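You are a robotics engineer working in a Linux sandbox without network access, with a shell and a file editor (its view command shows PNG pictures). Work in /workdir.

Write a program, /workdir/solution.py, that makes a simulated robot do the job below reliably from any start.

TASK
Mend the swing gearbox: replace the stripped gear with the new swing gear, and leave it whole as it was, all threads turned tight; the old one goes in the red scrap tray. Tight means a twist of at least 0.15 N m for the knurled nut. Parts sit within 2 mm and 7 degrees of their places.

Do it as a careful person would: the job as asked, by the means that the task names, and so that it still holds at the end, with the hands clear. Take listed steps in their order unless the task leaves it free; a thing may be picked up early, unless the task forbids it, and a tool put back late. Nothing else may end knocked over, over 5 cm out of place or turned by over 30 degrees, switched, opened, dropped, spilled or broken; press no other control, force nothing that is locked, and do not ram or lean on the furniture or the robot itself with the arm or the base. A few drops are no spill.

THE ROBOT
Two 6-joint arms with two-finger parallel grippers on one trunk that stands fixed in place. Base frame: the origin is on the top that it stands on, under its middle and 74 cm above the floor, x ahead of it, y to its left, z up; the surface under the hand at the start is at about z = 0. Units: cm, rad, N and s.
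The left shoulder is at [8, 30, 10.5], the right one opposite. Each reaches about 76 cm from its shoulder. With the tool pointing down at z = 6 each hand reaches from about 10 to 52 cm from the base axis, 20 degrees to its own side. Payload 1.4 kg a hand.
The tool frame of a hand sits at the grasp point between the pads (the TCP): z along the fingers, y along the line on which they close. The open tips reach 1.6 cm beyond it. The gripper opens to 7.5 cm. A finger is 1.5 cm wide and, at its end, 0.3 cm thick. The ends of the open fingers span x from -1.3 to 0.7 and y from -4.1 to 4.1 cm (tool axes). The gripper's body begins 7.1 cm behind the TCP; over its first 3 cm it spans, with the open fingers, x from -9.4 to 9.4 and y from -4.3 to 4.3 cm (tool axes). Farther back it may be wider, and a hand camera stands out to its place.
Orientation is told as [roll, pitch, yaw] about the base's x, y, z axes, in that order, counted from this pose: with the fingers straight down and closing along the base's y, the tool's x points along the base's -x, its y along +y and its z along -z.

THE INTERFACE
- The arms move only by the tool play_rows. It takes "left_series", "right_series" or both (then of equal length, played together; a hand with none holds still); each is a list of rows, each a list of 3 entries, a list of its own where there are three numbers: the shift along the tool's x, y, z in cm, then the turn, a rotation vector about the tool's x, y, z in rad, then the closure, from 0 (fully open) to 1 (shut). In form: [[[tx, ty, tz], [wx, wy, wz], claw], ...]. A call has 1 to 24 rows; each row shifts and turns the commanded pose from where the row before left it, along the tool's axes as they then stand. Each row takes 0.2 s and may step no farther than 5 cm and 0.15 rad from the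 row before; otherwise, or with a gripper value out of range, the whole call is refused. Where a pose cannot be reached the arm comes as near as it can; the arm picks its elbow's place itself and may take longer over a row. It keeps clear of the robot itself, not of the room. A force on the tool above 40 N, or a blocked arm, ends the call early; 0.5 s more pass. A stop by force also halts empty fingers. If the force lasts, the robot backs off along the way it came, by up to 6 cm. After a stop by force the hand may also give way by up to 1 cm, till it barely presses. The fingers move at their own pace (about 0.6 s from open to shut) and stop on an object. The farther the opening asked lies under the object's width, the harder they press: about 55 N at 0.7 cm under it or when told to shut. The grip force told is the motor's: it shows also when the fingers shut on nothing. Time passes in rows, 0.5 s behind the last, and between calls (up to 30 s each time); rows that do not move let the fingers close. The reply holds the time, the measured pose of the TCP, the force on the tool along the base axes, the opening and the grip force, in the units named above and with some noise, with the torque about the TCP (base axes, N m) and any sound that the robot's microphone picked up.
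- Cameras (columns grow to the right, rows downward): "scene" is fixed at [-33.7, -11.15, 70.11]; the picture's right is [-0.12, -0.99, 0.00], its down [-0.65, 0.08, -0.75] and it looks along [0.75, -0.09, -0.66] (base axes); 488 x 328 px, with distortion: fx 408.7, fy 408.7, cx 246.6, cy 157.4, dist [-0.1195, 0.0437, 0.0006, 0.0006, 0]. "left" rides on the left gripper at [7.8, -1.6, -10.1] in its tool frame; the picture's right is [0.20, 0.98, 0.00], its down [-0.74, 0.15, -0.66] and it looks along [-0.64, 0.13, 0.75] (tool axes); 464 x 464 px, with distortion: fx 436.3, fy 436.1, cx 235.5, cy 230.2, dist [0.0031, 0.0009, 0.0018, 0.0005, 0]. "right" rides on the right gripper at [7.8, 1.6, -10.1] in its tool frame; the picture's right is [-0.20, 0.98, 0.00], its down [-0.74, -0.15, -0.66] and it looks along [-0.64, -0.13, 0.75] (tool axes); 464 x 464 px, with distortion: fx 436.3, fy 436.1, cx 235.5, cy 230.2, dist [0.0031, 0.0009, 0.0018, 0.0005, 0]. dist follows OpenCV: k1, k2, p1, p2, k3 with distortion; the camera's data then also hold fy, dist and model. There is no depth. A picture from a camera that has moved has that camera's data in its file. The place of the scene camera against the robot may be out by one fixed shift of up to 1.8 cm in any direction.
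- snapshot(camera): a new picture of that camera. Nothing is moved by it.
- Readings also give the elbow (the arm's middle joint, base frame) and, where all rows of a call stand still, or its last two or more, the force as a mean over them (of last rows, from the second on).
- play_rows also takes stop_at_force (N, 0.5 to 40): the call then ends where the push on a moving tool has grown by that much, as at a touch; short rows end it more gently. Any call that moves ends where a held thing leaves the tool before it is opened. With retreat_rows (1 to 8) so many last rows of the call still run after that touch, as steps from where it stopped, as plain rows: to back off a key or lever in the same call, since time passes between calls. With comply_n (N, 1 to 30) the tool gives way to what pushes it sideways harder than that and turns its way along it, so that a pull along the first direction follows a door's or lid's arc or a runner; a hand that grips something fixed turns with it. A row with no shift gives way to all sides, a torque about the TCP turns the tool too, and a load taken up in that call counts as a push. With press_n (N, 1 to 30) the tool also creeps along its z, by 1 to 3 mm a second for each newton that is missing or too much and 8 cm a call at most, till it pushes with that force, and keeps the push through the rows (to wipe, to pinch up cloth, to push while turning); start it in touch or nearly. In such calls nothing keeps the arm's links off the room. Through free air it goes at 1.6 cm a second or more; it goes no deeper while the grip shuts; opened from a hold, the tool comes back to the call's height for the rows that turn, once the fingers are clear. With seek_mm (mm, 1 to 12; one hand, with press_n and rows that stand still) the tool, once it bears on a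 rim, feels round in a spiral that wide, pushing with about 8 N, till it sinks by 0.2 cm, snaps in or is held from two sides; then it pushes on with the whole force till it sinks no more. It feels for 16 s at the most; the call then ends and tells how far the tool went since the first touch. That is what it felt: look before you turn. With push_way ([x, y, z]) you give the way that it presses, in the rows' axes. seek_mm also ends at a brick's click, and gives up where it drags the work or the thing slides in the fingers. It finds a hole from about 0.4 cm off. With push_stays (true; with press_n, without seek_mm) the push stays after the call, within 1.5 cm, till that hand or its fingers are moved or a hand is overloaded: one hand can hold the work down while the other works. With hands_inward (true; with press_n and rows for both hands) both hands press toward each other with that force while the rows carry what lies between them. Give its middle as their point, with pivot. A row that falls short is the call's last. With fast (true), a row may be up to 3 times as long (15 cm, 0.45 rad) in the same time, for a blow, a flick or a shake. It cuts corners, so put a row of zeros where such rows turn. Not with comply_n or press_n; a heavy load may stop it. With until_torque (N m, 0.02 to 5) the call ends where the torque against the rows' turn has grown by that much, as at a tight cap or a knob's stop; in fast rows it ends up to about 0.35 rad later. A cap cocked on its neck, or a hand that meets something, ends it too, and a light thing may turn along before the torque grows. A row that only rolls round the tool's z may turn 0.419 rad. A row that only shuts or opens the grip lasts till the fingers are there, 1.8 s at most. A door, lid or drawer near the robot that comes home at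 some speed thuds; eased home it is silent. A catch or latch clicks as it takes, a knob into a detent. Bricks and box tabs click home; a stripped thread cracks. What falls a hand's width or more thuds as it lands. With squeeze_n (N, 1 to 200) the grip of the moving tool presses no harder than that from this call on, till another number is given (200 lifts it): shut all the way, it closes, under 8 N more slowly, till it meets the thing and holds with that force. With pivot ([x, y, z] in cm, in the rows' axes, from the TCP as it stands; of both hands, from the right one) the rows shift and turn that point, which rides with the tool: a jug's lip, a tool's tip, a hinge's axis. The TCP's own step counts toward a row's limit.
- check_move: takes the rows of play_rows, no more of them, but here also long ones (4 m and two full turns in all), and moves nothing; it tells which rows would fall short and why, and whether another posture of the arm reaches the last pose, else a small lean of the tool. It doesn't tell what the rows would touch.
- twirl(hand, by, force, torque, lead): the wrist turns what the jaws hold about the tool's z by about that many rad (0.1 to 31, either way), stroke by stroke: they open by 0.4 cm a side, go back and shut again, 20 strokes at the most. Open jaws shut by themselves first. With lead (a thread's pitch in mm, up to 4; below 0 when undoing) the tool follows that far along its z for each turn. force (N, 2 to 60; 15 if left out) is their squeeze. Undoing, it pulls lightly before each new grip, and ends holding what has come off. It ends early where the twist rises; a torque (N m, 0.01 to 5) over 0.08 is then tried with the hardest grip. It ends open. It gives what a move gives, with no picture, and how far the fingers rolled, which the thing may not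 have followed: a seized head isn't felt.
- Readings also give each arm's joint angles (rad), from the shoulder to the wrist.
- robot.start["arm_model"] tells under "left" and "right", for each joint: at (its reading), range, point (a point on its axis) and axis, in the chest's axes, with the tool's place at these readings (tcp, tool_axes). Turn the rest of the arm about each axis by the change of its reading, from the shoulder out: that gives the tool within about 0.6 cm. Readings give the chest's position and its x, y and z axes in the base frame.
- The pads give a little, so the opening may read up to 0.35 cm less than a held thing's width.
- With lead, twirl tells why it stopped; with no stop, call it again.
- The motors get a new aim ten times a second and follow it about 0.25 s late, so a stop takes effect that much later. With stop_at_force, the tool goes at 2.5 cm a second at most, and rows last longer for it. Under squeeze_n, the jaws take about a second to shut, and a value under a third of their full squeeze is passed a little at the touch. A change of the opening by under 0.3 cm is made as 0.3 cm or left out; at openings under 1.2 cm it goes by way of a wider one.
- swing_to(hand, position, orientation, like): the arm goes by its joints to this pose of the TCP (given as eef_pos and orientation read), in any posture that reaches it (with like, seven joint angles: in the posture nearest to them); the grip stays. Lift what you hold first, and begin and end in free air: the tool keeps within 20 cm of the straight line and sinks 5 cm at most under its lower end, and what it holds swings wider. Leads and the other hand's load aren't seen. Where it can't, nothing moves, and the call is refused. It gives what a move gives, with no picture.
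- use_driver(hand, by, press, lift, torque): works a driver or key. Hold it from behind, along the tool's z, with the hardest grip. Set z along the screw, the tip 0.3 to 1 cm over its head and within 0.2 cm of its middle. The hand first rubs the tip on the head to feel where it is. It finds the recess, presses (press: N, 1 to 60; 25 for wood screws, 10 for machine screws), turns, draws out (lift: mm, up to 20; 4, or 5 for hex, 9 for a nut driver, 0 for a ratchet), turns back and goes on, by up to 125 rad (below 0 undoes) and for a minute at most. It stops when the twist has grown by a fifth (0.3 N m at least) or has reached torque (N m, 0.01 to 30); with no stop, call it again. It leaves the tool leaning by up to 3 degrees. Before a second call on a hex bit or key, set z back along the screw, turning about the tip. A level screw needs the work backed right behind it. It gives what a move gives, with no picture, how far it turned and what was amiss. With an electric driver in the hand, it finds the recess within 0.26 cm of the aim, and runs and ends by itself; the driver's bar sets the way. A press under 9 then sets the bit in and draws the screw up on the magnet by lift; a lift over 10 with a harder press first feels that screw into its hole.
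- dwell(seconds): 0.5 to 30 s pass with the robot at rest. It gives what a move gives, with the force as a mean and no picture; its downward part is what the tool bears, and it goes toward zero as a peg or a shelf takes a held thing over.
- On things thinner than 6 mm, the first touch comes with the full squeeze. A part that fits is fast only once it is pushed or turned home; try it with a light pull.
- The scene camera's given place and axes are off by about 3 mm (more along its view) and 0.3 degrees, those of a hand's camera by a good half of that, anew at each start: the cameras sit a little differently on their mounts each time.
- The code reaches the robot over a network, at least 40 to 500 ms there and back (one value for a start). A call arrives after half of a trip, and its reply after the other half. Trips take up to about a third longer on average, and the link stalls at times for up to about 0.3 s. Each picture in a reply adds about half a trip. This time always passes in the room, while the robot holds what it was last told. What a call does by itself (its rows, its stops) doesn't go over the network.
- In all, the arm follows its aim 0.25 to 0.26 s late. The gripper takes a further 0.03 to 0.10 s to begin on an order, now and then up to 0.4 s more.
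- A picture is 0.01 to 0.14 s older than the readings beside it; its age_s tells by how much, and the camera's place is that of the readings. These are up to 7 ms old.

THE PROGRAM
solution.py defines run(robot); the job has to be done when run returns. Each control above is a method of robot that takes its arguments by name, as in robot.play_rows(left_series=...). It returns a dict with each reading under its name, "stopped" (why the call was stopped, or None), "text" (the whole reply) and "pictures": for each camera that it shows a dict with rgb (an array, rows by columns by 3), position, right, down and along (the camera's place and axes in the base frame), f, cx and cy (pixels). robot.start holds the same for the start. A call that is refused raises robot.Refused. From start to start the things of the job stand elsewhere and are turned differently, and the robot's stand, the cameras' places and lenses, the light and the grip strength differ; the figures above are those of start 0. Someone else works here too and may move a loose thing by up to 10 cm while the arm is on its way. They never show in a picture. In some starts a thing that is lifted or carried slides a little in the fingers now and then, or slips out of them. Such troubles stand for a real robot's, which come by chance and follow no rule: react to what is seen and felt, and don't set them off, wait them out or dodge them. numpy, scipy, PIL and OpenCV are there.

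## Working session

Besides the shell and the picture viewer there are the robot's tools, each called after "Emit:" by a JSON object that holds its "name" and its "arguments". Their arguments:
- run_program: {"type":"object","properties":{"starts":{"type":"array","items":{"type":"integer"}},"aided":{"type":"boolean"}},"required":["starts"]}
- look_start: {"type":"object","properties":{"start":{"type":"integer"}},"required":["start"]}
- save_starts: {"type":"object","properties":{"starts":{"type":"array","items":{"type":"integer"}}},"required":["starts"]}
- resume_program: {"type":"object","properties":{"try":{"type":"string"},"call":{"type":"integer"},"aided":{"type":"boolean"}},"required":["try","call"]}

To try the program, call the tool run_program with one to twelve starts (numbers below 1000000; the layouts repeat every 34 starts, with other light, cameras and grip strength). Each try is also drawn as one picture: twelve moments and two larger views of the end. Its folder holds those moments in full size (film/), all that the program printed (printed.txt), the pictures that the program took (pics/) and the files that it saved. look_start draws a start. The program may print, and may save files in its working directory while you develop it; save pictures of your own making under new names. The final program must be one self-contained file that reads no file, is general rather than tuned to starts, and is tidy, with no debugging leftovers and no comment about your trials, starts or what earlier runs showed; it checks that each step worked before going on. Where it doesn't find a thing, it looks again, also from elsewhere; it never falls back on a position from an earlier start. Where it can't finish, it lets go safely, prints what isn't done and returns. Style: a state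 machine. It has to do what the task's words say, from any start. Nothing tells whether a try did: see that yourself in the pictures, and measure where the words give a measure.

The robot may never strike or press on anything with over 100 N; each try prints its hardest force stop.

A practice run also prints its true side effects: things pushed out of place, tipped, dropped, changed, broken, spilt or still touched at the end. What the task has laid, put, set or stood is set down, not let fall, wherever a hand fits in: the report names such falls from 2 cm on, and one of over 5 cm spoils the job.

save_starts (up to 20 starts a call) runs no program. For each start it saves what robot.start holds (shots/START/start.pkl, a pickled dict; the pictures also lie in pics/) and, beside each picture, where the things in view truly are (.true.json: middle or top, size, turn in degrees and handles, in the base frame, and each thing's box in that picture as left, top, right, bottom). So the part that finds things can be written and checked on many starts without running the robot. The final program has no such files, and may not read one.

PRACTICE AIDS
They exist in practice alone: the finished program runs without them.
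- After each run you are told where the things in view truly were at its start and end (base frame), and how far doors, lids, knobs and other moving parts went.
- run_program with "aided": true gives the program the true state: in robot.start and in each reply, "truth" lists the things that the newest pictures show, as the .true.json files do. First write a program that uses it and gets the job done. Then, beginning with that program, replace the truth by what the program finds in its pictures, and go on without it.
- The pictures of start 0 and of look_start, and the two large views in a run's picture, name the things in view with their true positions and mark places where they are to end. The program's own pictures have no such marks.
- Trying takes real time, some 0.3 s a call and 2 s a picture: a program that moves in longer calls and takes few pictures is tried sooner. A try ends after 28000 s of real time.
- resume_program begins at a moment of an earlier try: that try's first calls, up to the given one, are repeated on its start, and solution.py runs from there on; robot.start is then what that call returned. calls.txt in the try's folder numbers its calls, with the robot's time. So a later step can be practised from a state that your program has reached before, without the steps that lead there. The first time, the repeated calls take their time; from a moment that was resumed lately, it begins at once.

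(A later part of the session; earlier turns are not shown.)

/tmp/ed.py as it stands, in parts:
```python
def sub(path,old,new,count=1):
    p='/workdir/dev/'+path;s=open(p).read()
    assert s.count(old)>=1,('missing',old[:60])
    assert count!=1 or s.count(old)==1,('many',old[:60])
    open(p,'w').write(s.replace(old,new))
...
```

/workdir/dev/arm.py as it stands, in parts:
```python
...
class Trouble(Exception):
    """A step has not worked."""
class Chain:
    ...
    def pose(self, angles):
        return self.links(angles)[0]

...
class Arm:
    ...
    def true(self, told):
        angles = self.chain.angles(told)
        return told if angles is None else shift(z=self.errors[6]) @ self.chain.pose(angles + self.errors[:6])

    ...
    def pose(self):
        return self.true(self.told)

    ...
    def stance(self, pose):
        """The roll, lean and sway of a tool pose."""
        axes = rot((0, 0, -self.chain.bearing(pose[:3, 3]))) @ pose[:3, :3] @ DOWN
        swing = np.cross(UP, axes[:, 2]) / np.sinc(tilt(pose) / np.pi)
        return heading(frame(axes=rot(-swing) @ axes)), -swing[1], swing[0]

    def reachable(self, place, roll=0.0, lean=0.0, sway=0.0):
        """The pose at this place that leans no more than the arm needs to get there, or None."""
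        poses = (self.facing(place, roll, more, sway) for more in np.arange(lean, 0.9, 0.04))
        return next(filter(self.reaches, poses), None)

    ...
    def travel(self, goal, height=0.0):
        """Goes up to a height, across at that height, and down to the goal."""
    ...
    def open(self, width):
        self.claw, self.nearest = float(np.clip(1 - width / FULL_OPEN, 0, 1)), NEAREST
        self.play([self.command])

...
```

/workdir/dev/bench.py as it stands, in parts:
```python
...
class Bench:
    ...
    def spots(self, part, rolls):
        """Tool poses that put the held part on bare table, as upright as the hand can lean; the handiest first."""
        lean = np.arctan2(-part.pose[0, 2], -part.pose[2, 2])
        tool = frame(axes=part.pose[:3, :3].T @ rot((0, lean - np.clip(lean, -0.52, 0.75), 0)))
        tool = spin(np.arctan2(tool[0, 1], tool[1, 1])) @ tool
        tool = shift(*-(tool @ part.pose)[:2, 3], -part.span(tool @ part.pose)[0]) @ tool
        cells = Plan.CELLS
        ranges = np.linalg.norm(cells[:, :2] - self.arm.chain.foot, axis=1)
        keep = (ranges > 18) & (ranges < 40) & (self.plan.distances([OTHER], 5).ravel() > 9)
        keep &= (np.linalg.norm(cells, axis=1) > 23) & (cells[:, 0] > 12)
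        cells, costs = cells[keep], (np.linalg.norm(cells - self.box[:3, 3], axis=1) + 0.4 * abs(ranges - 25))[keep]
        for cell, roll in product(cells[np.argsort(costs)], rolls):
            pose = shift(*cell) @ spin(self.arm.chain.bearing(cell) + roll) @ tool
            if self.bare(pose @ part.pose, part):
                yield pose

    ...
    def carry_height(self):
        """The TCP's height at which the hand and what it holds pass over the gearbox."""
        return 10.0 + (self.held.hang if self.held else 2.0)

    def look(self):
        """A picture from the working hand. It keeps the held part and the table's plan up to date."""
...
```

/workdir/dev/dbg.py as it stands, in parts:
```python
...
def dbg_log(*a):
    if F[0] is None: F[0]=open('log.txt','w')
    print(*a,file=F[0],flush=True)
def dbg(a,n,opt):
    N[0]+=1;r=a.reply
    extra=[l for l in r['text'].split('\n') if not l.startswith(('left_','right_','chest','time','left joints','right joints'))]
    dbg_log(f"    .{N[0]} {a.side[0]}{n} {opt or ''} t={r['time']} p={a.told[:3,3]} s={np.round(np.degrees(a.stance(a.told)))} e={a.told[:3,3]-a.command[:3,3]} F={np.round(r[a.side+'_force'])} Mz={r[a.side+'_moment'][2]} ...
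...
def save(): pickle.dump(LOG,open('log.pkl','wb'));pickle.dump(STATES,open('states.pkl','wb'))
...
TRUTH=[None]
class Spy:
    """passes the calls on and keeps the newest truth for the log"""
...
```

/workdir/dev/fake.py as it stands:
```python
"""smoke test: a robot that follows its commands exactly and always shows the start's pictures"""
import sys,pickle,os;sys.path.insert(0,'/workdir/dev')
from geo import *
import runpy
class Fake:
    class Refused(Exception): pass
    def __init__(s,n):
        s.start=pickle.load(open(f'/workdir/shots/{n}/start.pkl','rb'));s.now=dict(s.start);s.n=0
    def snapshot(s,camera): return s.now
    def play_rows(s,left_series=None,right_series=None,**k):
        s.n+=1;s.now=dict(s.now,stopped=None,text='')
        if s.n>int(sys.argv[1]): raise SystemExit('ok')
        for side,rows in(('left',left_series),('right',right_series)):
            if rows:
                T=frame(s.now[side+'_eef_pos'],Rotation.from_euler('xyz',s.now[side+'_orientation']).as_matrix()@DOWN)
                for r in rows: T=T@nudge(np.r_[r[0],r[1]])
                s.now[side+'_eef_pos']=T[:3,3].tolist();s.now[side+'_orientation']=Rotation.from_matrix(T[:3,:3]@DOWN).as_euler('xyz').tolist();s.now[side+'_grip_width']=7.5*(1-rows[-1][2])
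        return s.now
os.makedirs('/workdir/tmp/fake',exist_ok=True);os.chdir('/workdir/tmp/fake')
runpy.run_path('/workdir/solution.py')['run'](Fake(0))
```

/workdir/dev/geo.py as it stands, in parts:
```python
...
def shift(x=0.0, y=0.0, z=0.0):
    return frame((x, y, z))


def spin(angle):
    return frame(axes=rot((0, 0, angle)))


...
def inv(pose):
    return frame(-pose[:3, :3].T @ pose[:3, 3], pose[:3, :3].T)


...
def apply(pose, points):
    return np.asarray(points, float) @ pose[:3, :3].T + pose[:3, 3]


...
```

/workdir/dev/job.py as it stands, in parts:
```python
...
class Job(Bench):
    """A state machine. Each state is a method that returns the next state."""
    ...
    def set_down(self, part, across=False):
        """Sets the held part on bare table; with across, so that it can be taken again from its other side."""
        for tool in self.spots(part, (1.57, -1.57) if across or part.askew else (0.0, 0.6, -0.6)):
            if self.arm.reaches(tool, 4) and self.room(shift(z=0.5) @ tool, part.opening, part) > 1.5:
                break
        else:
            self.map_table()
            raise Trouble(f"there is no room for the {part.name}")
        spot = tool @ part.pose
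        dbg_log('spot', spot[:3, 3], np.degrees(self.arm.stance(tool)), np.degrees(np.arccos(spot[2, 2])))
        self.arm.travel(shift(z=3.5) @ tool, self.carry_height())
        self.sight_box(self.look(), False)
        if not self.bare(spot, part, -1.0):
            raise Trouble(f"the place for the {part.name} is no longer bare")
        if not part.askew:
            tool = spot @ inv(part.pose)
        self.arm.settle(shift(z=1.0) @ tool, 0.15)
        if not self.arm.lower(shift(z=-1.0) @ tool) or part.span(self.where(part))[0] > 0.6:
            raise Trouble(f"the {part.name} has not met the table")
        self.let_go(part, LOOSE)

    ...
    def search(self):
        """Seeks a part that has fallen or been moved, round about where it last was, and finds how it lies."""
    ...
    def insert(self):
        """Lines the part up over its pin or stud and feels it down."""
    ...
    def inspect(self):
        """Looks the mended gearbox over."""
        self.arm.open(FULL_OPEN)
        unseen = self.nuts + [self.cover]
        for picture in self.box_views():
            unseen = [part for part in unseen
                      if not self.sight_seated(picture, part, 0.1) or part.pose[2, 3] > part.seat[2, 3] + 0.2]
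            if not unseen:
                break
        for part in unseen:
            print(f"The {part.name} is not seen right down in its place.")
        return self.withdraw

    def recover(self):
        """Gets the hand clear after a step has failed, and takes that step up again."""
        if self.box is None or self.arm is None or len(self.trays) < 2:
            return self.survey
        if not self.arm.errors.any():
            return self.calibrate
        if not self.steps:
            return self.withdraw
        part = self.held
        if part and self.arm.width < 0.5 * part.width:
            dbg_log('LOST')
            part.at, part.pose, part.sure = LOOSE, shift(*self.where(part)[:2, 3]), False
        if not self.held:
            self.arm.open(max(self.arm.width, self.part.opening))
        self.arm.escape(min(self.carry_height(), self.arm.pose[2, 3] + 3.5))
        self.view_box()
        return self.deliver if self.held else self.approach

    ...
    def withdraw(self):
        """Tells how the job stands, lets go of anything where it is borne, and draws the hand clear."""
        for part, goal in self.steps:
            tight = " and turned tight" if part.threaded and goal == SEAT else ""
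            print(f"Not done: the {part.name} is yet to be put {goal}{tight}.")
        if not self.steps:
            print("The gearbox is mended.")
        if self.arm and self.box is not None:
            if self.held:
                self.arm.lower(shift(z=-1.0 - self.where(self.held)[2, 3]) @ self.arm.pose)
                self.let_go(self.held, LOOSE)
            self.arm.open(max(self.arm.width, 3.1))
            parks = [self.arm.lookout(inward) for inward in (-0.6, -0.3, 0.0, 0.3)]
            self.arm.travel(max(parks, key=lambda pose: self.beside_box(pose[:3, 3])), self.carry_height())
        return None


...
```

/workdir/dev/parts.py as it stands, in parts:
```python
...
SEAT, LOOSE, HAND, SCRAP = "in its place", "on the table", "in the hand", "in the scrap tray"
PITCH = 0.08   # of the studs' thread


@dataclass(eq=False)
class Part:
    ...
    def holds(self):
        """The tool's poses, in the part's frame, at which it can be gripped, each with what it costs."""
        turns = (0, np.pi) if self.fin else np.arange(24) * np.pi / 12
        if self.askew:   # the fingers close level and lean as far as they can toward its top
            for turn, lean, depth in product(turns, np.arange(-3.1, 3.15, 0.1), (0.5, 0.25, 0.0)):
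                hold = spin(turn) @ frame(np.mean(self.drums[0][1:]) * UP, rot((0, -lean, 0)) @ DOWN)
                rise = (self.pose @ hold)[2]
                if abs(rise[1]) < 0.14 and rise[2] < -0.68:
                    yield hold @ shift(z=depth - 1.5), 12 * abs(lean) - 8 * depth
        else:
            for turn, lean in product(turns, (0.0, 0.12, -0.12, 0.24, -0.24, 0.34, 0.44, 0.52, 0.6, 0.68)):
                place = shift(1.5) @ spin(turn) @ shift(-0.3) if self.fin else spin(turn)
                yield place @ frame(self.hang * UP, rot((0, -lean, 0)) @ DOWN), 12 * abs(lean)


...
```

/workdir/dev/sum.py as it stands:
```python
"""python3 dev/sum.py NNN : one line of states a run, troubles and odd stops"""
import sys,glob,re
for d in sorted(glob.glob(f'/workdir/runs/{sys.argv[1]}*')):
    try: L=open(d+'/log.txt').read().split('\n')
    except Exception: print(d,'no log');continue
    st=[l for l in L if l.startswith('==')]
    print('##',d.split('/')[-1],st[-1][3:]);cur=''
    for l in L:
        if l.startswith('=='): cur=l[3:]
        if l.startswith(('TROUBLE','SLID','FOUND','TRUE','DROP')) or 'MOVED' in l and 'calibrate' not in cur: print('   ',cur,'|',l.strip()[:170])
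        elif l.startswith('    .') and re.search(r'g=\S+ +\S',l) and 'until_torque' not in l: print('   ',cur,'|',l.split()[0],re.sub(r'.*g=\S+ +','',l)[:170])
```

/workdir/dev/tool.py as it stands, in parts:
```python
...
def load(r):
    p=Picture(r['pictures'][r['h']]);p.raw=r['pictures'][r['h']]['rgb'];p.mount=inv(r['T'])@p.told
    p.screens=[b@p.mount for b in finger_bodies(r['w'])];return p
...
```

```bash
cd /workdir; cat dev/geo.py dev/vis.py
```

```text
"""Mends the swing gearbox.

One arm does the work. It finds the gearbox, its parts and the trays by fitting their edges to the
hand camera's pictures, and learns its own joints' errors from the gearbox. A state machine then takes
off the nuts, the cover and the worm wheel, scraps the stripped gear, puts the new one in and builds the
gearbox up again. Lengths are in cm, angles in rad.
"""

import re
from dataclasses import dataclass
from itertools import product, takewhile

import cv2
import numpy as np
from scipy.spatial import ConvexHull
from scipy.spatial.transform import Rotation

# ---------------------------------------------------------------- geometry

DOWN = np.diag([-1.0, 1.0, -1.0])   # the tool's axes with the fingers straight down
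UP = np.array([0.0, 0.0, 1.0])


def rot(vector):
    return Rotation.from_rotvec(np.array(vector, float)).as_matrix()


def rotvec(matrix):
    return Rotation.from_matrix(matrix).as_rotvec()


def frame(place=(0, 0, 0), axes=np.eye(3)):
    pose = np.eye(4)
    pose[:3, :3], pose[:3, 3] = axes, place
    return pose


def shift(x=0.0, y=0.0, z=0.0):
    return frame((x, y, z))


def spin(angle):
    return frame(axes=rot((0, 0, angle)))


def nudge(step):
    """The pose change made of a shift step[:3] and a turn step[3:]."""
    return frame(step[:3], rot(step[3:]))


def inv(pose):
    return frame(-pose[:3, :3].T @ pose[:3, 3], pose[:3, :3].T)


def gap(a, b):
    """Shift and turn from pose a to pose b, in a's axes."""
    change = inv(a) @ b
    return np.r_[change[:3, 3], rotvec(change[:3, :3])]


def apply(pose, points):
    return np.asarray(points, float) @ pose[:3, :3].T + pose[:3, 3]


def norm(vector):
    return float(np.linalg.norm(vector))


def wrap(angle):
    return (angle + np.pi) % (2 * np.pi) - np.pi


def heading(pose):
    return float(np.arctan2(pose[1, 0], pose[0, 0]))


def upright(pose):
    return shift(*pose[:3, 3]) @ spin(heading(pose))


def tilt(pose):
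    return float(np.arccos(np.clip(abs(pose[2, 2]), 0, 1)))

from geo import *

# ---------------------------------------------------------------- shapes and pictures

NEAR, FAR = 1, -1
UNSEEN, WOOD, RED, BLUE, OTHER = range(5)


def outline(x, y, z, half_x, half_y, radius, count):
    """Points and tangents, anticlockwise round a level rectangle with round corners."""
    angles = np.concatenate([np.linspace(k, k + 1, 13) for k in range(4)]) * np.pi / 2
    signs = np.repeat([[1, 1], [-1, 1], [-1, -1], [1, -1]], 13, axis=0)
    path = signs * [half_x - radius, half_y - radius] + radius * np.c_[np.cos(angles), np.sin(angles)]
    path = np.vstack([path, path[:1]]) + [x, y]
    run = np.r_[0, np.cumsum(np.linalg.norm(np.diff(path, axis=0), axis=1))]

    def at(where):
        return np.c_[[np.interp(where % run[-1], run, path[:, k]) for k in (0, 1)]].T

    where = (np.arange(count) + 0.5) / count * run[-1]
    way = at(where + 0.05) - at(where - 0.05)
    way /= np.linalg.norm(way, axis=1)[:, None]
    return np.c_[at(where), np.full(count, z)], np.c_[way, np.zeros(count)]


def hull(points):
    """The planes that bound a convex body."""
    return np.unique(ConvexHull(points).equations.round(5), axis=0)


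def hidden(points, eye, bodies, slack):
    """Which points lie behind or inside one of the convex bodies, these shrunk by slack."""
    result = np.zeros(len(points), bool)
    for planes in bodies:
        near = points @ planes[:, :3].T + planes[:, 3] + slack
        far = planes[:, :3] @ eye + planes[:, 3] + slack
        cross = near / np.where(abs(near - far) < 1e-9, 1e-9, near - far)
        enter = np.where(near > 0, np.where(far > 0, 2, cross), 0).max(axis=1)
        leave = np.where((near <= 0) & (far > 0), cross, 1).min(axis=1)
        result |= enter < leave
    return result


def clearance(points, bodies):
    """How near the points come to the convex bodies; below 0 where one is inside."""
    return min(float((points @ planes[:, :3].T + planes[:, 3]).max(axis=1).min()) for planes in bodies)


def floor(places, bodies):
    """The places set onto the highest of the convex bodies that is under each, or onto the table."""
    heights = np.zeros(len(places))
    for planes in bodies:
        level, tops = places[:, :2] @ planes[:, :2].T + planes[:, 3], planes[:, 2] > 0.01
        top = (-level[:, tops] / planes[tops, 2]).min(axis=1)
        heights = np.maximum(heights, top * ((level + np.outer(top, planes[:, 2])).max(axis=1) < 0.01))
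    return np.c_[places[:, :2], heights]


def grid(middle, half, step):
    """Level places within a radius of a point."""
    x, y = np.meshgrid(*[np.arange(-half, half + step / 2, step)] * 2)
    return (np.c_[x.ravel(), y.ravel(), np.zeros(x.size)] + middle)[np.hypot(x, y).ravel() <= half]


def scatter(doubt, count):
    """Pose changes within a doubt; the first is none."""
    steps = np.random.default_rng(0).normal(size=(count, 6)) * 0.6 * np.asarray(doubt)
    return steps * (np.arange(count) > 0)[:, None]


class Shape:
    """A thing as its edges and the convex bodies that can hide them.

    An edge's shade is 1 where the thing is lighter than what lies beside it, -1 where it is
    darker and 0 where that depends on the light. A rim's side is NEAR or FAR where only that half
    of it counts which is turned toward, or away from, the eye.
    """

    def __init__(self, *shapes):
        self.edges = [edge for shape in shapes for edge in shape.edges]
        self.flanks = [flank for shape in shapes for flank in shape.flanks]
        self.bodies = [body for shape in shapes for body in shape.bodies]

    def rim(self, x, y, z, half_x, half_y, radius, count, shade=0, side=0, where=None, pose=np.eye(4)):
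        points, ways = outline(x, y, z, half_x, half_y, radius, count)
        keep = where(points) if where else slice(None)
        self.edges.append((apply(pose, points[keep]), ways[keep] @ pose[:3, :3].T, shade, side * pose[:3, 2]))
        return self

    def ring(self, x, y, z, radius, count, shade=0, side=0, where=None, pose=np.eye(4)):
        return self.rim(x, y, z, radius, radius, radius, count, shade, side, where, pose)

    def line(self, start, end, count, shade=0):
        way = np.subtract(end, start)
        points = start + np.outer((np.arange(count) + 0.5) / count, way)
        self.edges.append((points, np.tile(way / norm(way), (count, 1)), shade, np.zeros(3)))
        return self

    def teeth(self, z, count, radius):
        """The top outline of a ring of teeth of module 1 mm: each tooth's flanks and tip."""
        points, ways = [], []
        for middle in (np.arange(count) + 0.37) * 2 * np.pi / count:
            for place, way in (((radius, -0.078, z), (0.94, 0.34, 0)), ((radius + 0.1, 0, z), (0, 1, 0)),
                               ((radius, 0.078, z), (-0.94, 0.34, 0))):
                points.append(apply(spin(middle), place))
                ways.append(apply(spin(middle), way))
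        self.edges.append((np.array(points), np.array(ways), 0, np.zeros(3)))
        return self

    def flank(self, x, y, low, high, radius, count, shade=0, pose=np.eye(4)):
        """The two lines where the sight grazes a cylinder."""
        self.flanks.append((pose @ shift(x, y), low, high, radius, count, shade))
        return self

    def block(self, x, y, low, high, half_x, half_y, radius, pose=np.eye(4)):
        angles = np.concatenate([np.linspace(k, k + 1, 5) for k in range(4)]) * np.pi / 2
        signs = np.repeat([[1, 1], [-1, 1], [-1, -1], [1, -1]], 5, axis=0)
        plan = signs * [half_x - radius, half_y - radius] + radius * np.c_[np.cos(angles), np.sin(angles)]
        corners = [(x + u, y + v, z) for u, v in plan for z in (low, high)]
        self.bodies.append(hull(apply(pose, corners)))
        return self

    def drum(self, x, y, low, high, radius, pose=np.eye(4)):
        return self.block(x, y, low, high, radius, radius, radius, pose)

    def placed(self, pose, edges=True):
        moved = Shape()
        moved.bodies = [planes @ inv(pose) for planes in self.bodies]
        if edges:
            moved.edges = [(apply(pose, points), ways @ pose[:3, :3].T, shade, pose[:3, :3] @ side)
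                           for points, ways, shade, side in self.edges]
            moved.flanks = [(pose @ flank[0],) + flank[1:] for flank in self.flanks]
        return moved

    def seen_from(self, eye):
        """Points, tangents and shades of all edges, and which of them count from this eye."""
        edges = [(points, ways, shade, (np.cross(ways, side) * (eye - points)).sum(axis=1) >= 0)
                 for points, ways, shade, side in self.edges]
        for pose, low, high, radius, count, shade in self.flanks:
            x, y, _ = apply(inv(pose), eye)
            spread = np.arccos(min(1.0, radius / max(np.hypot(x, y), 1e-6)))
            heights = low + (high - low) * (np.arange(count) + 0.5) / count
            for side in (1, -1):
                angle = np.arctan2(y, x) + side * spread
                points = [(radius * np.cos(angle), radius * np.sin(angle), z) for z in heights]
                edges.append((apply(pose, points), np.tile(side * pose[:3, 2], (count, 1)), shade,
                              np.ones(count, bool)))
        return (np.vstack([e[0] for e in edges]), np.vstack([e[1] for e in edges]),
                np.concatenate([np.full(len(e[0]), e[2]) for e in edges]), np.concatenate([e[3] for e in edges]))


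class Picture:
    """One picture with its lens. Points and poses are given in the camera's frame."""

    def __init__(self, data):
        self.rgb = cv2.GaussianBlur(np.asarray(data["rgb"], np.float32)[..., :3], (0, 0), 0.6)
        self.focal = np.array([data["f"], data.get("fy", data["f"])])
        self.centre = np.array([data["cx"], data["cy"]])
        self.lens = np.array(data.get("dist", np.zeros(5)), float)
        axes = np.array([data["right"], data["down"], data["along"]], float).T
        self.told = frame(data["position"], Rotation.from_matrix(axes).as_matrix())
        self.size = np.array(self.rgb.shape[1::-1])
        self.pose = self.told   # where the camera is in the room, as far as known
        self.screens = []       # bodies that stand in the view, such as the fingers

    def pixels(self, points):
        depth = np.maximum(points[..., 2], 0.1)
        x, y = np.clip(points[..., 0] / depth, -1.2, 1.2), np.clip(points[..., 1] / depth, -1.2, 1.2)
        k1, k2, p1, p2, k3 = self.lens
        rr = x * x + y * y
        grow = 1 + rr * (k1 + rr * (k2 + rr * k3))
        u = x * grow + 2 * p1 * x * y + p2 * (rr + 2 * x * x)
        v = y * grow + p1 * (rr + 2 * y * y) + 2 * p2 * x * y
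        return np.stack([u, v], axis=-1) * self.focal + self.centre

    def within(self, pixels, border=0):
        return ((pixels >= border) & (pixels <= self.size - 1 - border)).all(axis=-1)

    def sample(self, pixels, image=None):
        """The image's values at an n by m array of pixel places."""
        grid = pixels.astype(np.float32)
        return cv2.remap(self.rgb if image is None else image, grid[..., 0], grid[..., 1],
                         cv2.INTER_LINEAR, borderMode=cv2.BORDER_REPLICATE)

    def normals(self, points, ways):
        """Pixels of edge points, the edges' normals toward the thing, and how squarely they show."""
        pixels = self.pixels(points)
        along = self.pixels(points + 0.01 * ways) - pixels
        length = np.linalg.norm(along, axis=1) + 1e-9
        inward = np.c_[along[:, 1], -along[:, 0]] / length[:, None]
        return pixels, inward, length * points[:, 2] / (0.01 * self.focal[0])

    def in_view(self, shape, pose, screens=()):
        """The shape's edge points that show at this pose: points, tangents, shades, and a mask."""
        eye = inv(pose)[:3, 3]
        points, ways, shades, keep = shape.seen_from(eye)
        seen = apply(pose, points)
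        pixels, _, square = self.normals(seen, ways @ pose[:3, :3].T)
        keep &= self.within(pixels, 4) & (square > 0.25) & (seen[:, 2] > 2)
        keep &= ~hidden(points, eye, shape.bodies, 0.03)
        keep &= ~hidden(seen, np.zeros(3), self.screens + list(screens), -0.08)
        return points[keep], ways[keep], shades[keep], keep

    def contrast(self, pixels, inward, shades, reach):
        """The edge strength across each edge point, at half pixels from -reach to reach; raised in the dark."""
        steps = np.arange(-reach - 1, reach + 1.1, 0.5)
        across = pixels[:, None] + steps[None, :, None] * inward[:, None]
        along = np.c_[-inward[:, 1], inward[:, 0]][:, None]
        profile = sum(self.sample(across + k * along) for k in (-1.2, 0, 1.2)) / 3
        change = profile[:, 4:] - profile[:, :-4]
        gain = np.maximum(1.0, 150 / (profile.mean(axis=(1, 2)) + 20))
        strength = np.sqrt((change ** 2).mean(axis=2)) * gain[:, None]
        return strength * (change.sum(axis=2) * shades[:, None] >= 0), steps[2:-2]

    def offsets(self, pixels, inward, shades, reach):
        """How far the nearest clear edge lies inward of each point, and how clear it is (0 to 1)."""
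        strength, steps = self.contrast(pixels, inward, shades, reach)
        before, here, after = strength[:, :-2], strength[:, 1:-1], strength[:, 2:]
        merit = ((here >= before) & (here > after)) * here / (here + 14)
        best = (merit * np.exp(-0.7 * (steps[1:-1] / reach) ** 2)).argmax(axis=1)
        pick = np.arange(len(best)), best
        bend = np.minimum(before[pick] - 2 * here[pick] + after[pick], -1e-6)
        fine = np.clip(0.5 * (before[pick] - after[pick]) / bend, -0.5, 0.5)
        return steps[1:-1][best] + 0.5 * fine, np.clip((merit[pick] - 0.15) / 0.45, 0, 1)

    def fit(self, shape, pose, expected, doubt, reaches=(9, 6, 4, 3, 2, 2), screens=()):
        """Moves the pose till the shape's edges lie on the picture's.

        doubt says how far it may stray from the expected pose: cm along, then rad about, that
        pose's own axes. Returns the pose and the share of its edges that were found (0 to 1).
        """
        pull = 1 / np.asarray(doubt, float)
        share = 0.0
        for reach in reaches:
            points, ways, shades, _ = self.in_view(shape, pose, screens)
            if len(points) < 12:
                return pose, 0.0
            pixels, inward, _ = self.normals(apply(pose, points), ways @ pose[:3, :3].T)
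            offset, clear = self.offsets(pixels, inward, shades, reach)
            slopes = np.stack([((self.pixels(apply(pose @ nudge(1e-4 * axis), points)) - pixels)
                                * inward).sum(axis=1) / 1e-4 for axis in np.eye(6)], axis=1)
            stray, step = gap(expected, pose), np.zeros(6)
            for scale in np.geomspace(reach, max(0.5, reach / 6), 6):
                weight = 0.3 * clear / (1 + ((offset - slopes @ step) / scale) ** 2) ** 2
                step = np.linalg.solve(slopes.T @ (slopes * weight[:, None]) + np.diag(pull ** 2),
                                       slopes.T @ (weight * offset) - pull ** 2 * stray)
            pose = pose @ nudge(step)
            share = float(np.mean(clear * np.exp(-0.5 * (offset - slopes @ step) ** 2)))
        return pose, share

    def fit_near(self, shape, expected, doubt, tries, reaches, screens=()):
        """The best of several fits, begun at and around the expected pose."""
        starts = [expected @ nudge(step) for step in scatter(doubt, tries)]
        return max((self.fit(shape, start, expected, doubt, reaches, screens) for start in starts),
                   key=lambda result: result[1])

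    def facing(self, bodies):
        """Bodies of the room in the camera's frame."""
        return [planes @ self.pose for planes in bodies]

    def shows(self, points, screens=()):
        """Which points of the room lie in the picture and behind no screen."""
        seen = apply(inv(self.pose), points)
        shown = self.within(self.pixels(seen), 2) & (seen[:, 2] > 2)
        shown[shown] = ~hidden(seen[shown], np.zeros(3), self.screens + list(screens), -0.3)
        return shown

    def colours(self, points, screens=()):
        """What is seen at points of the room: UNSEEN, WOOD, RED, BLUE or OTHER."""
        rgb = self.sample(self.pixels(apply(inv(self.pose), points))[:, None])[:, 0]
        red, green, blue = (rgb / (rgb.sum(axis=1, keepdims=True) + 1)).T
        tests = [~self.shows(points, screens), red - green > 0.23, blue - red > 0.16,
                 (red - blue > 0.06) & (green - blue > 0.025) & (red - green < 0.17)]
        return np.select(tests, [UNSEEN, RED, BLUE, WOOD], OTHER)

    def edge_field(self, blur):
        """The way of the picture's edges at one scale, as cosine and sine of twice their normal's angle."""
        soft = cv2.GaussianBlur(np.sqrt(self.rgb), (0, 0), blur) * blur
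        down, right = np.gradient(soft, axis=(0, 1))
        field = np.dstack([(right ** 2 - down ** 2).sum(axis=2), (2 * right * down).sum(axis=2)])
        field /= (right ** 2 + down ** 2).sum(axis=2)[..., None] + 0.15
        u, v = np.meshgrid(*[np.arange(4, size, 8) for size in self.size])
        rays = np.c_[(np.c_[u.ravel(), v.ravel()] - self.centre) / self.focal, np.ones(u.size)]
        free = ~hidden(40 * rays, np.zeros(3), self.screens, -0.3).reshape(u.shape)
        return field * cv2.resize(free.astype(np.float32), tuple(self.size))[..., None]

    def merits(self, shape, places, turns, step):
        """How well the edges agree with a shape at each of these turns (rows) and places (columns) of the room."""
        middle, camera = places.mean(axis=0), inv(self.pose)
        field = self.edge_field(max(1.0, 0.5 * step * self.focal[0] / norm(middle - self.pose[:3, 3])))
        merits = []
        for turn in turns:
            eye = apply(inv(shift(*middle) @ turn), self.pose[:3, 3])
            points, ways, _, keep = shape.seen_from(eye)
            keep = np.flatnonzero(keep & ~hidden(points, eye, shape.bodies, 0.03))
            keep = keep[::len(keep) // 70 + 1]
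            seen = apply(camera, places)[:, None] + apply(turn, points[keep]) @ camera[:3, :3].T
            pixels = self.pixels(seen.astype(np.float32))
            ahead = self.pixels((seen + 0.1 * ways[keep] @ (camera @ turn)[:3, :3].T).astype(np.float32))
            x, y = np.moveaxis(ahead - pixels, 2, 0)
            edge = self.sample(pixels, field)
            agree = (edge[..., 0] * (y * y - x * x) - edge[..., 1] * 2 * x * y) / (x * x + y * y + 1e-9)
            merits.append((agree * self.within(pixels)).mean(axis=1))
        return np.array(merits)

    def scan(self, shape, places, turns, step, count=6):
        """The likeliest poses in the room for a shape that is at one of the places, in one of the turns."""
        return peaks(self.merits(shape, places, turns, step), places, turns, step, count)


def peaks(merits, places, turns, step, count):
    """The poses of the highest merits that are unlike each other."""
    found = []
    for _ in range(count):
        turn, place = np.unravel_index(merits.argmax(), merits.shape)
        found.append(shift(*places[place]) @ turns[turn])
        alike = [norm(gap(turns[turn], other)[3:]) < 0.4 for other in turns]
        merits[np.ix_(alike, np.linalg.norm(places - places[place], axis=1) < 3 * step)] = -np.inf
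    return found


def fit_all(pictures, shape, pose, bodies):
    """Fits one pose in the room to several pictures. Returns it, its share, and the number of edge points seen."""
    for doubt, reaches in ((0.3, (7, 5, 3)), (0.2, (5, 3)), (0.15, (4, 3)), (0.08, (3, 2, 2))):
        steps, shares, counts = [], [], []
        for picture in pictures:
            expected, screens = inv(picture.pose) @ pose, picture.facing(bodies)
            seen, share = picture.fit(shape, expected, expected, [doubt] * 3 + [doubt / 5] * 3, reaches, screens)
            steps.append(gap(expected, seen))
            shares.append(share)
            counts.append(len(picture.in_view(shape, seen, screens)[0]) + 1e-6)
        pose = pose @ nudge(np.average(steps, axis=0, weights=np.multiply(shares, counts) + 1e-6))
    return pose, np.average(shares, weights=counts), sum(counts)


class Plan:
    """The table as seen from above, in cells of 1 cm."""

    X, Y = np.meshgrid(np.arange(-10.0, 85), np.arange(-75.0, 76), indexing="ij")
    CELLS = np.c_[X.ravel(), Y.ravel(), np.zeros(X.size)]

    def __init__(self):
        self.colours = np.full(self.X.shape, UNSEEN)
        self.bare = np.zeros(self.X.shape)   # how far the bare wood reaches round each cell

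    def draw(self, picture, height=0.0, screens=()):
        seen = picture.colours(self.CELLS + height * UP, screens).reshape(self.X.shape)
        self.colours = np.where(seen == UNSEEN, self.colours, seen)
        self.bare = self.distances([UNSEEN, RED, BLUE, OTHER], 3)
        return self

    def tray(self, colour):
        """The middle of the patch most like a tray of that colour, and how like one it is (up to 1)."""
        radius = np.hypot(*np.mgrid[-13:14, -13:14])
        inside, beside = np.clip(8 - radius, 0, 4), 1.0 * ((radius > 11) & (radius < 13))
        match, wood = 1.0 * (self.colours == colour), 1.0 * (self.colours == WOOD)
        merit = (cv2.filter2D(match - wood, -1, inside / inside.sum())
                 * np.clip(3 * cv2.filter2D(wood - 3 * match, -1, beside / beside.sum()), 0, 1))
        return self.CELLS[merit.argmax()], float(merit.max())

    def distances(self, colours, least):
        """Each cell's distance from the nearest patch of these colours that is at least so wide."""
        patches = cv2.morphologyEx(np.isin(self.colours, colours).astype(np.uint8), cv2.MORPH_OPEN,
                                   np.ones((least, least), np.uint8))
        return cv2.distanceTransform(1 - patches, cv2.DIST_L2, 5)

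    def at(self, values, places):
        return values[tuple(np.clip(np.round(places[..., k] - self.CELLS[0, k]).astype(int), 0, values.shape[k] - 1)
                            for k in (0, 1))]
```

```bash
cd /workdir; cat dev/models.py; python3 dev/sum.py 040; cat dev/show.py dev/crop.py
```

```text
from vis import *

# ---------------------------------------------------------------- the things' shapes
# A part's frame has its origin under its middle, z up. The gearbox's lies on the table under
# the cover's middle, with x along the line of the studs and y toward the motor.

FINGER = np.array([(-5.18, 0.18, -4), (-3.53, 0.1, -2), (-2.6, 0.03, -1), (-1.72, -0.03, 0), (-1.01, -0.03, 0.8),
                   (-0.39, -0.03, 1.45), (0.57, 0, 1.53), (0.74, 0.19, 1.4), (0.71, 0.33, 0.9), (0.72, 0.48, 0),
                   (0.67, 0.68, -1), (0.74, 0.97, -2), (0.72, 1.43, -3), (0.74, 1.81, -4)])


def finger_edges(width):
    shape = Shape()
    for side in (1, -1):
        corners = ((FINGER + [0, width / 2, 0]) * [1, side, 1])[::-side]
        for start, end in zip(corners, corners[1:]):
            shape.line(start, end, 6, -1)
    return shape.block(-1.5, 0, -9, -7, 3.5, 6, 0.1)


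def hand_points(width):
    """Points on the fingers and round the gripper's body, in the tool's frame."""
    finger = np.vstack([FINGER, (FINGER[1:] + FINGER[:-1]) / 2]) + [0, width / 2, 0]
    body = [(x, y, z) for x in np.linspace(-9.4, 9.4, 11) for y in (-4.3, -2, 0, 2, 4.3)
            for z in (-4.0 if x < -5 else -7.1, -8, -12)]
    return np.vstack([finger, finger * [1, -1, 1], body])


def finger_bodies(width):
    """The fingers and the gripper's body in the tool's frame. A cut is z, x from, x to, thickness."""
    cuts = [(1.55, -0.4, 0.72, 0.2), (-1.8, -3.4, 0.75, 0.9), (-7.5, -8.0, 0.75, 3.2)]
    bodies = [hull([(x, side * (width / 2 + y), z) for z, low, high, thick in pair for x in (low, high)
                    for y in (0, thick)]) for side in (1, -1) for pair in (cuts[:2], cuts[1:])]
    return bodies + Shape().block(-1.5, 0, -9, -7, 3.7, 6, 0.1).bodies


def stand_shape():
    """The base plate and the motor."""
    shape = Shape().rim(0, 2.8, 0.87, 8.5, 7.5, 0.1, 130, -1, FAR).rim(0, 2.8, 0.39, 8.5, 7.5, 0.1, 130, -1, NEAR)
    axis = shift(-3.6, 0, 4.3) @ frame(axes=rot((-np.pi / 2, 0, 0)))
    return shape.block(0, 2.8, 0, 0.87, 8.5, 7.5, 0.1).drum(0, 0, 3.7, 8.6, 3.3, axis).drum(0, 0, 2, 4, 0.8, axis)


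def slot_shape():
    """The motor's cooling slots."""
    shape = Shape()
    for number in range(-4, 5):
        place = shift(-3.6, 0, 4.31) @ frame(axes=rot((0, number * np.pi / 12, 0))) @ shift(z=3.32)
        corners = apply(place, [(0.15, 4.8, 0), (0.15, 7.2, 0), (-0.15, 7.2, 0), (-0.15, 4.8, 0)])
        for k in range(4):
            shape.line(corners[k], corners[(k + 1) % 4], (4, 1)[k % 2], -1)
    return shape


def case_shape():
    return Shape().block(0, 0, 0, 5.4, 4.6, 2.8, 0.9).block(0, 0, 0, 5.4, 6.4, 0.8, 0.8)


def open_case_shape():
    shape = Shape().rim(0, 0, 5.4, 4.61, 2.81, 0.91, 110, where=lambda points: abs(points[:, 1]) > 1)
    shape.rim(0, 0, 5.4, 6.43, 0.81, 0.81, 90, where=lambda points: abs(points[:, 0]) > 4.8)
    shape.rim(0, 0, 5.4, 4.3, 2.5, 0.6, 110, -1)
    shape.block(0, 0, 0, 2.95, 4.3, 2.5, 0.01)
    for side in (1, -1):
        shape.block(side * 4.45, 0, 0, 5.4, 0.15, 2.3, 0.01).block(0, side * 2.65, 0, 5.4, 4, 0.15, 0.01)
        shape.block(side * 5.5, 0, 0, 5.4, 0.9, 0.8, 0.7).drum(side * 5.6, 0, 5.4, 7.2, 0.25)
    return shape


def cover_shape():
    def beside_ears(points):
        return abs(points[:, 1]) > 1

    shape = Shape().rim(0, 0, 0.92, 4.61, 2.81, 0.92, 120, 0, FAR, beside_ears)
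    shape.rim(0, 0, 0.04, 4.61, 2.81, 0.92, 120, 0, NEAR, beside_ears)
    shape.rim(0, 0, 0.92, 6.43, 0.81, 0.81, 100, 0, FAR, lambda points: abs(points[:, 0]) > 4.8)
    shape.ring(-1.4, 0, 1.31, 0.73, 24, -1).ring(-1.4, 0, 1.31, 1.04, 24).rim(1.65, 0, 2.13, 1.47, 0.18, 0.02, 16)
    shape.block(0, 0, 0, 0.9, 4.6, 2.8, 0.9).block(0, 0, 0, 0.9, 6.4, 0.8, 0.8)
    return shape.block(1.65, 0, 0, 2.05, 1.4, 0.2, 0.01).drum(-1.4, 0, 0, 1.2, 1.0)


def nut_shape():
    shape = Shape().ring(0, 0, 1.4, 1.12, 44).ring(0, 0, 1.4, 0.29, 10).ring(0, 0, 0.53, 1.13, 18, 0, NEAR)
    return shape.drum(0, 0, 0.55, 1.38, 1.1)


def gear_shape():
    shape = Shape().ring(0, 0, 2.2, 0.7, 24).ring(0, 0, 2.2, 0.325, 12, -1).flank(0, 0, 0.7, 2.1, 0.7, 5)
    return shape.drum(0, 0, 0, 2.15, 0.7).drum(0, 0, 0, 0.55, 2.05)


def wheel_shape():
    shape = Shape().ring(0, 0, 4.98, 0.66, 20, 0, FAR).ring(0, 0, 5.2, 0.45, 12).flank(0, 0, 1.7, 4.9, 0.66, 12)
    return shape.ring(0, 0, 1.6, 0.66, 12, 0, NEAR).drum(0, 0, 0, 4.9, 0.64).drum(0, 0, 0.8, 1.55, 1.55)


def round_shape(drums):
    """A turned part as seen from any side. A drum is a cylinder's radius, bottom and top."""
    shape = Shape().ring(0, 0, 0, 0.3, 12, -1, pose=frame(axes=DOWN))
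    shape.ring(0, 0, max(high for _, _, high in drums), 0.3, 12)
    for radius, low, high in drums:
        shape.ring(0, 0, low, radius, int(24 * radius)).ring(0, 0, high, radius, int(24 * radius))
        shape.flank(0, 0, low, high, radius, int(5 * (high - low))).drum(0, 0, low, high, radius)
    return shape
## 040_start162 withdraw (call 1090, t=1828.9)
    deliver first nut (call 401, t=541.1) | .404 heard: thud
    deliver first nut (call 401, t=541.1) | DROP first nut [ 22.69 -28.41  12.15]
    deliver first nut (call 401, t=541.1) | TROUBLE practice drop
    search first nut (call 411, t=554.3) | FOUND [ 22.78 -28.34   0.61] 0.2721492846680867
    search first nut (call 411, t=554.3) | TRUE ([34.7, -29.4, 0.7], 0) ([23.6, -28.8, 0.7], 0)
    deliver worm wheel (call 490, t=694.1) | .493 heard: thud
    deliver worm wheel (call 490, t=694.1) | DROP worm wheel [ 42.45 -23.03  15.28]
    deliver worm wheel (call 490, t=694.1) | TROUBLE practice drop
    search worm wheel (call 500, t=706.8) | FOUND [ 49.08 -12.26   1.36] 107.34228348174723
    search worm wheel (call 500, t=706.8) | TRUE ([49.9, -13.1, 1.3], 107)
    put_aside worm wheel (call 577, t=874.1) | SLID 0.42 0.60 [ 0.22  0.06 -0.05  0.01 -0.06  0.01]
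    put_aside worm wheel (call 577, t=874.1) | TROUBLE the worm wheel is yet to be seen standing
    search worm wheel (call 597, t=904.6) | FOUND [ 46.19 -35.09   1.3 ] 107.0249598919773
    search worm wheel (call 597, t=904.6) | TRUE ([47.0, -35.7, 1.3], 106)
    put_aside worm wheel (call 643, t=1004.8) | TROUBLE the worm wheel is yet to be seen standing
    search worm wheel (call 662, t=1031.4) | FOUND [ 43.48 -30.5    2.55] 38.77380415338975
    search worm wheel (call 662, t=1031.4) | TRUE ([44.3, -31.1, 2.5], 38)
    put_aside worm wheel (call 714, t=1133.7) | TROUBLE the worm wheel is yet to be seen standing
    search worm wheel (call 733, t=1163.4) | FOUND [ 44.05 -35.78   2.54] 0.3748604721927405
    search worm wheel (call 733, t=1163.4) | TRUE ([44.8, -36.4, 2.6], 0)
    deliver second nut (call 801, t=1294.9) | .804 heard: thud
    deliver second nut (call 801, t=1294.9) | DROP second nut [ 35.77 -30.04  12.08]
    deliver second nut (call 801, t=1294.9) | TROUBLE practice drop
    search second nut (call 811, t=1308.4) | FOUND [ 40.58 -30.87   0.63] 179.3829873212808
    search second nut (call 811, t=1308.4) | TRUE ([41.4, -31.4, 0.7], 180) ([26.8, -25.6, 0.7], 0)
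    put_aside second nut (call 853, t=1400.2) | TROUBLE the second nut is yet to be seen standing
    search second nut (call 873, t=1430.2) | FOUND [ 42.35 -30.94   0.62] 179.3649806357143
    search second nut (call 873, t=1430.2) | TRUE ([43.2, -31.5, 0.7], 180) ([26.8, -25.6, 0.7], 0)
    put_aside second nut (call 919, t=1527.0) | TROUBLE the second nut is yet to be seen standing
    search second nut (call 941, t=1559.9) | FOUND [ 42.4  -30.78   0.6 ] 179.44789551865904
    search second nut (call 941, t=1559.9) | TRUE ([43.2, -31.3, 0.7], 180) ([26.8, -25.6, 0.7], 0)
    put_aside second nut (call 1003, t=1668.1) | TROUBLE the second nut is yet to be seen standing
    search second nut (call 1025, t=1699.5) | FOUND [ 43.09 -34.4    0.6 ] 0.6058541942460314
    search second nut (call 1025, t=1699.5) | TRUE ([43.9, -35.0, 0.7], 0) ([26.8, -25.6, 0.7], 0)
"""python3 dev/show.py run_folder n1 n2 ... [-k scale] [-o] : logged pictures with their fits"""
import sys,pickle,glob
sys.path.insert(0,'/workdir/dev');sys.path.insert(0,'/workdir')
import dbg
from parts import *
from tool import overlay
from mont import mont
def recs(run): return {r['n']:r for r in pickle.load(open(glob.glob(f'/workdir/runs/{run}*/log.pkl')[0],'rb'))}
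def pic(r):
    raw=cv2.imdecode(r['png'],1);p=Picture({**r['data'],'rgb':raw});p.raw=raw;p.pose=r['pose']
    p.screens=[b@r['mount'] for b in finger_bodies(r['w'])];return p
SH={'nut':nut_shape,'cover':cover_shape,'wheel':lambda:make_wheel().outline(),'gear':lambda:make_gear('',2.18).outline()}
if __name__=='__main__':
    a=sys.argv[1:];k=1;plain='-p' in a
    if plain: a.remove('-p')
    if '-k' in a: i=a.index('-k');k=int(a[i+1]);del a[i:i+2]
    R=recs(a[0]);ims=[]
    for n in a[1:]:
        r=R[min(R,key=lambda m:abs(m-int(n)))];p=pic(r);items=[]
        for f in ([] if plain else r['fits']):
            if f[0]=='box':
                shut=any(q[0]=='cover' and q[1]==SEAT for q in f[2])
                items.append((Shape(stand_shape(),case_shape() if shut else open_case_shape()),f[1]))
            else: items.append((SH[f[0].split()[-1]](),f[1]))
        im=overlay(p,items,k);cv2.putText(im,f"{r['n']} {r['state']}",(3,14),0,0.45,(0,255,255),1);ims.append(im)
    mont(ims,out='/workdir/tmp/a.png',cols=3 if k==1 else 2)
"""python3 dev/crop.py part run:n run:n ... [-o] : crops round a part's fit (gamma-brightened), -o with overlay"""
import sys;sys.path.insert(0,'/workdir/dev');sys.path.insert(0,'/workdir')
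from show import *
def crop(p,T,top,half=2.6,size=380,shape=None,gamma=0.6):
    c=apply(T,(0,0,top/2));u=p.pixels(c[None])[0];h=half*p.focal[0]/c[2];k=size/(2*h)
    M=np.array([[k,0,size/2-k*u[0]],[0,k,size/2-k*u[1]]])
    im=cv2.warpAffine((255*(p.raw[...,::-1]/255.)**gamma).astype(np.uint8),M,(size,size),flags=cv2.INTER_CUBIC)
    if shape is not None:
        P,W,S,_=p.in_view(shape,T)
        if len(P):
            px,n,_=p.normals(apply(T,P),W@T[:3,:3].T);o,cl=p.offsets(px,n,S,3)
            for v,oo,cc in zip(px,o,cl):
                cv2.circle(im,tuple(np.round((M[:,:2]@v+M[:,2])*8).astype(int)),10,(0,255,0) if abs(oo)<0.8 and cc>0.3 else (0,255,255) if abs(oo)<0.8 else (0,0,255),-1,cv2.LINE_AA,3)
    return im
if __name__=='__main__':
    a=sys.argv[1:];ov='-o' in a
    if ov: a.remove('-o')
    part={'wheel':make_wheel(),'gear':make_gear('',2.18),'nut':make_nut('',0),'cover':make_cover()}[a[0]];ims=[];C={}
    for it in a[1:]:
        run,n=it.split(':');R=C.setdefault(run,None) or recs(run);C[run]=R;r=R[int(n)];p=pic(r)
        f=[f for f in r["fits"] if f[0].endswith(a[0])][-1]
        sh=Shape(part.shape).teeth(*part.teeth) if part.teeth else part.shape
        im=crop(p,f[1],part.top,max(part.radius+0.5,part.top/2) if not part.fin else 7,shape=sh if ov else None);cv2.putText(im,f"{it} {f[2]:.2f}",(3,14),0,0.45,(0,255,255),1);ims.append(im)
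    mont(ims,out='/workdir/tmp/a.png',cols=4)
```

```bash
cd /workdir; cat dev/ed.py; cat > tmp/p.py <<'EOF'
import sys;sys.path.insert(0,'/workdir/dev')
from ed import *
sub('parts','''PITCH = 0.08   # of the studs' thread
''','''PITCH = 0.08            # of the studs' thread
LEANS = (-0.52, 0.75)   # how far the hand can lean back and forth with its fingertips at the table
''')
sub('parts','''                    yield hold @ shift(z=depth - 1.5), 12 * abs(lean) - 8 * depth
''','''                    left = abs(lean - np.clip(lean, *LEANS))
                    yield hold @ shift(z=depth - 1.5), 12 * left + 2 * abs(lean) - 8 * depth
''')
sub('bench','np.clip(lean, -0.52, 0.75)','np.clip(lean, *LEANS)')
sub('job',"np.degrees(np.arccos(spot[2, 2])))","np.degrees(np.arccos(np.clip(spot[2, 2], -1, 1))))")
EOF
python3 tmp/p.py; python3 dev/show.py 038_start159 1 >/dev/null 2>&1; grep -n "LOST\|TROUBLE\|thud" runs/038_start159/log.txt | head; grep -n "TROUBLE\|thud" runs/031_start113/log.txt | head -4
```

```text
def sub(path,old,new,count=1):
    p='/workdir/dev/'+path;s=open(p).read()
    assert s.count(old)>=1,('missing',old[:60])
    assert count!=1 or s.count(old)==1,('many',old[:60])
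    open(p,'w').write(s.replace(old,new))
def between(path,start,end,new):
    p='/workdir/dev/'+path;s=open(p).read()
    assert s.count(start)==1,('start',s.count(start),start);i=s.index(start);j=s.index(end,i+1) if end else len(s)
    open(p,'w').write(s[:i]+new+s[j:])
333:TROUBLE the right arm was stopped: stopped in row 8 (right hand): the held thing left the tool; the commanded pose is now the measured one
336:LOST
365:TROUBLE the second nut is not to be seen
395:TROUBLE the second nut is not to be seen
424:TROUBLE the second nut is not to be seen
454:TROUBLE the second nut is not to be seen
483:TROUBLE the second nut is not to be seen
513:TROUBLE the second nut is not to be seen
542:TROUBLE the second nut is not to be seen
171:TROUBLE the left arm was stopped: stopped in row 4 (left hand): the held thing left the tool; the commanded pose is now the measured one
201:TROUBLE the first nut is not to be seen
229:TROUBLE the first nut is not to be seen
258:TROUBLE the first nut is not to be seenTraceback (most recent call last):
  File "/workdir/tmp/p.py", line 3, in <module>
    sub('parts','''PITCH = 0.08   # of the studs' thread
    ~~~^^^^^^^^^^^^^^^^^^^^^^^^^^^^^^^^^^^^^^^^^^^^^^^^^
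    ''','''PITCH = 0.08            # of the studs' thread
    ^^^^^^^^^^^^^^^^^^^^^^^^^^^^^^^^^^^^^^^^^^^^^^^^^^^^^
    LEANS = (-0.52, 0.75)   # how far the hand can lean back and forth with its fingertips at the table
    ^^^^^^^^^^^^^^^^^^^^^^^^^^^^^^^^^^^^^^^^^^^^^^^^^^^^^^^^^^^^^^^^^^^^^^^^^^^^^^^^^^^^^^^^^^^^^^^^^^^
    ''')
    ^^^^
  File "/workdir/dev/ed.py", line 2, in sub
    p='/workdir/dev/'+path;s=open(p).read()
                             ~~~~^^^
FileNotFoundError: [Errno 2] No such file or directory: '/workdir/dev/parts'
```

```bash
cd /workdir; sed -i "s/sub('parts'/sub('parts.py'/; s/sub('bench'/sub('bench.py'/; s/sub('job'/sub('job.py'/" tmp/p.py; cat >> tmp/p.py <<'EOF'
sub('job.py','''            if not unseen:
                break
        for part in unseen:
            print(f"The {part.name} is not seen right down in its place.")
        return self.withdraw
''','''            if not unseen:
                print("The gearbox is mended.")
                break
        for part in unseen:
            print(f"Not sure: the {part.name} is not seen right down in its place.")
        return self.withdraw
''')
sub('job.py','''        if not self.steps:
            print("The gearbox is mended.")
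        if self.arm and''','''        if self.arm and''')
sub('job.py','''        if not self.steps:
            return self.withdraw
''','''        if not self.steps:
            return self.inspect
''')
sub('job.py','"""Tells how the job stands, lets go','"""Tells what is not done, lets go')
EOF
python3 tmp/p.py
cat > dev/drop.py <<'EOF'
"""practice only: lets the held part fall in chosen steps (steps counted by how many are left)
when: {steps left: how far from the seat (cm), or None = round where it was picked}"""
import dbg,job,json
from job import *
def install(when,seed,lean=0.3,far=6):
    rng=np.random.default_rng(seed);plain=Job.deliver;done=set();search=Job.search
    def deliver(j):
        n=len(j.steps);a=j.arm
        if n not in when or n in done: return plain(j)
        done.add(n);j.look();r,l,s=a.stance(a.pose)
        aside=apply(spin(rng.uniform(0,7)),(rng.uniform(0,far) if when[n] is None else when[n],0,0))[:2]
        middle=a.pose[:2,3] if when[n] is None else (j.box@j.part.seat)[:2,3]
        a.travel(a.reachable(np.r_[middle+aside,j.carry_height()],0.7*r,l+rng.uniform(0,lean),s),j.carry_height())
        a.open(j.part.opening+1.5);a.open(0.0);dbg_log('DROP',j.part.name,apply(inv(j.box),a.pose[:3,3]))
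        raise Trouble('practice drop')
    def search_(j):
        try: return search(j)
        finally:
            key=j.part.name.split()[-1] if 'gear' not in j.part.name else j.part.name.split()[0]
            dbg_log('TRUE',*[(t['centre'],t['tilt'],'G',apply(inv(j.box),t['centre']).round(1).tolist()) for t in dbg.TRUTH[0] or [] if key in t['name']])
    search_.__name__='search';Job.deliver=deliver;Job.search=search_
EOF
cat > tmp/e_batch.py <<'EOF'
import sys,os;sys.path.insert(0,'/workdir/dev')
import dbg,job,drop
PLAN={141:{10:1.5},146:{9:2.0},147:{8:1.5},150:{7:1.5},154:{6:2.0},166:{5:1.0},167:{4:3.0},168:{3:4.0},169:{2:2.0},170:{1:3.0}}
def run(robot):
    s=os.getcwd().split('start')[-1]
    s=int(s) if s.isdigit() else 141
    drop.install(PLAN.get(s,{}),s)
    try: job.run(dbg.Spy(robot))
    finally: dbg.save()
EOF
cp tmp/e_batch.py solution.py; python3 dev/fake.py 12 | tail -3; python3 -c "
import json,glob
t=json.load(open(glob.glob('/workdir/shots/0/pics/*scene*.true.json')[0]));print([x['name'] for x in (t if isinstance(t,list) else t.get('things'))])"
```

```text
['swing gear case', 'new swing gear', 'worm wheel', 'gearbox cover', 'knurled nut', 'knurled nut', 'scrap', 'red scrap tray', 'gearbox leaflet', 'blue spares tray']ok
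```

```bash
cd /workdir; python3 - <<'EOF'
import sys;sys.path.insert(0,'dev')
from ed import *
sub('drop.py',"""            dbg_log('TRUE',*[(t['centre'],t['tilt'],'G',apply(inv(j.box),t['centre']).round(1).tolist()) for t in dbg.TRUTH[0] or [] if key in t['name']])""",
"""            key={'stripped':'scrap'}.get(key,key)
            dbg_log('TRUE',*[(t['centre'],t.get('tilt'),'G',apply(inv(j.box),t['centre']).round(1).tolist()) for t in dbg.TRUTH[0] or [] if key in t['name'] and 'tray' not in t['name'] and 'centre' in t])""")
EOF
python3 dev/fake.py 6
```

```text
ok
```

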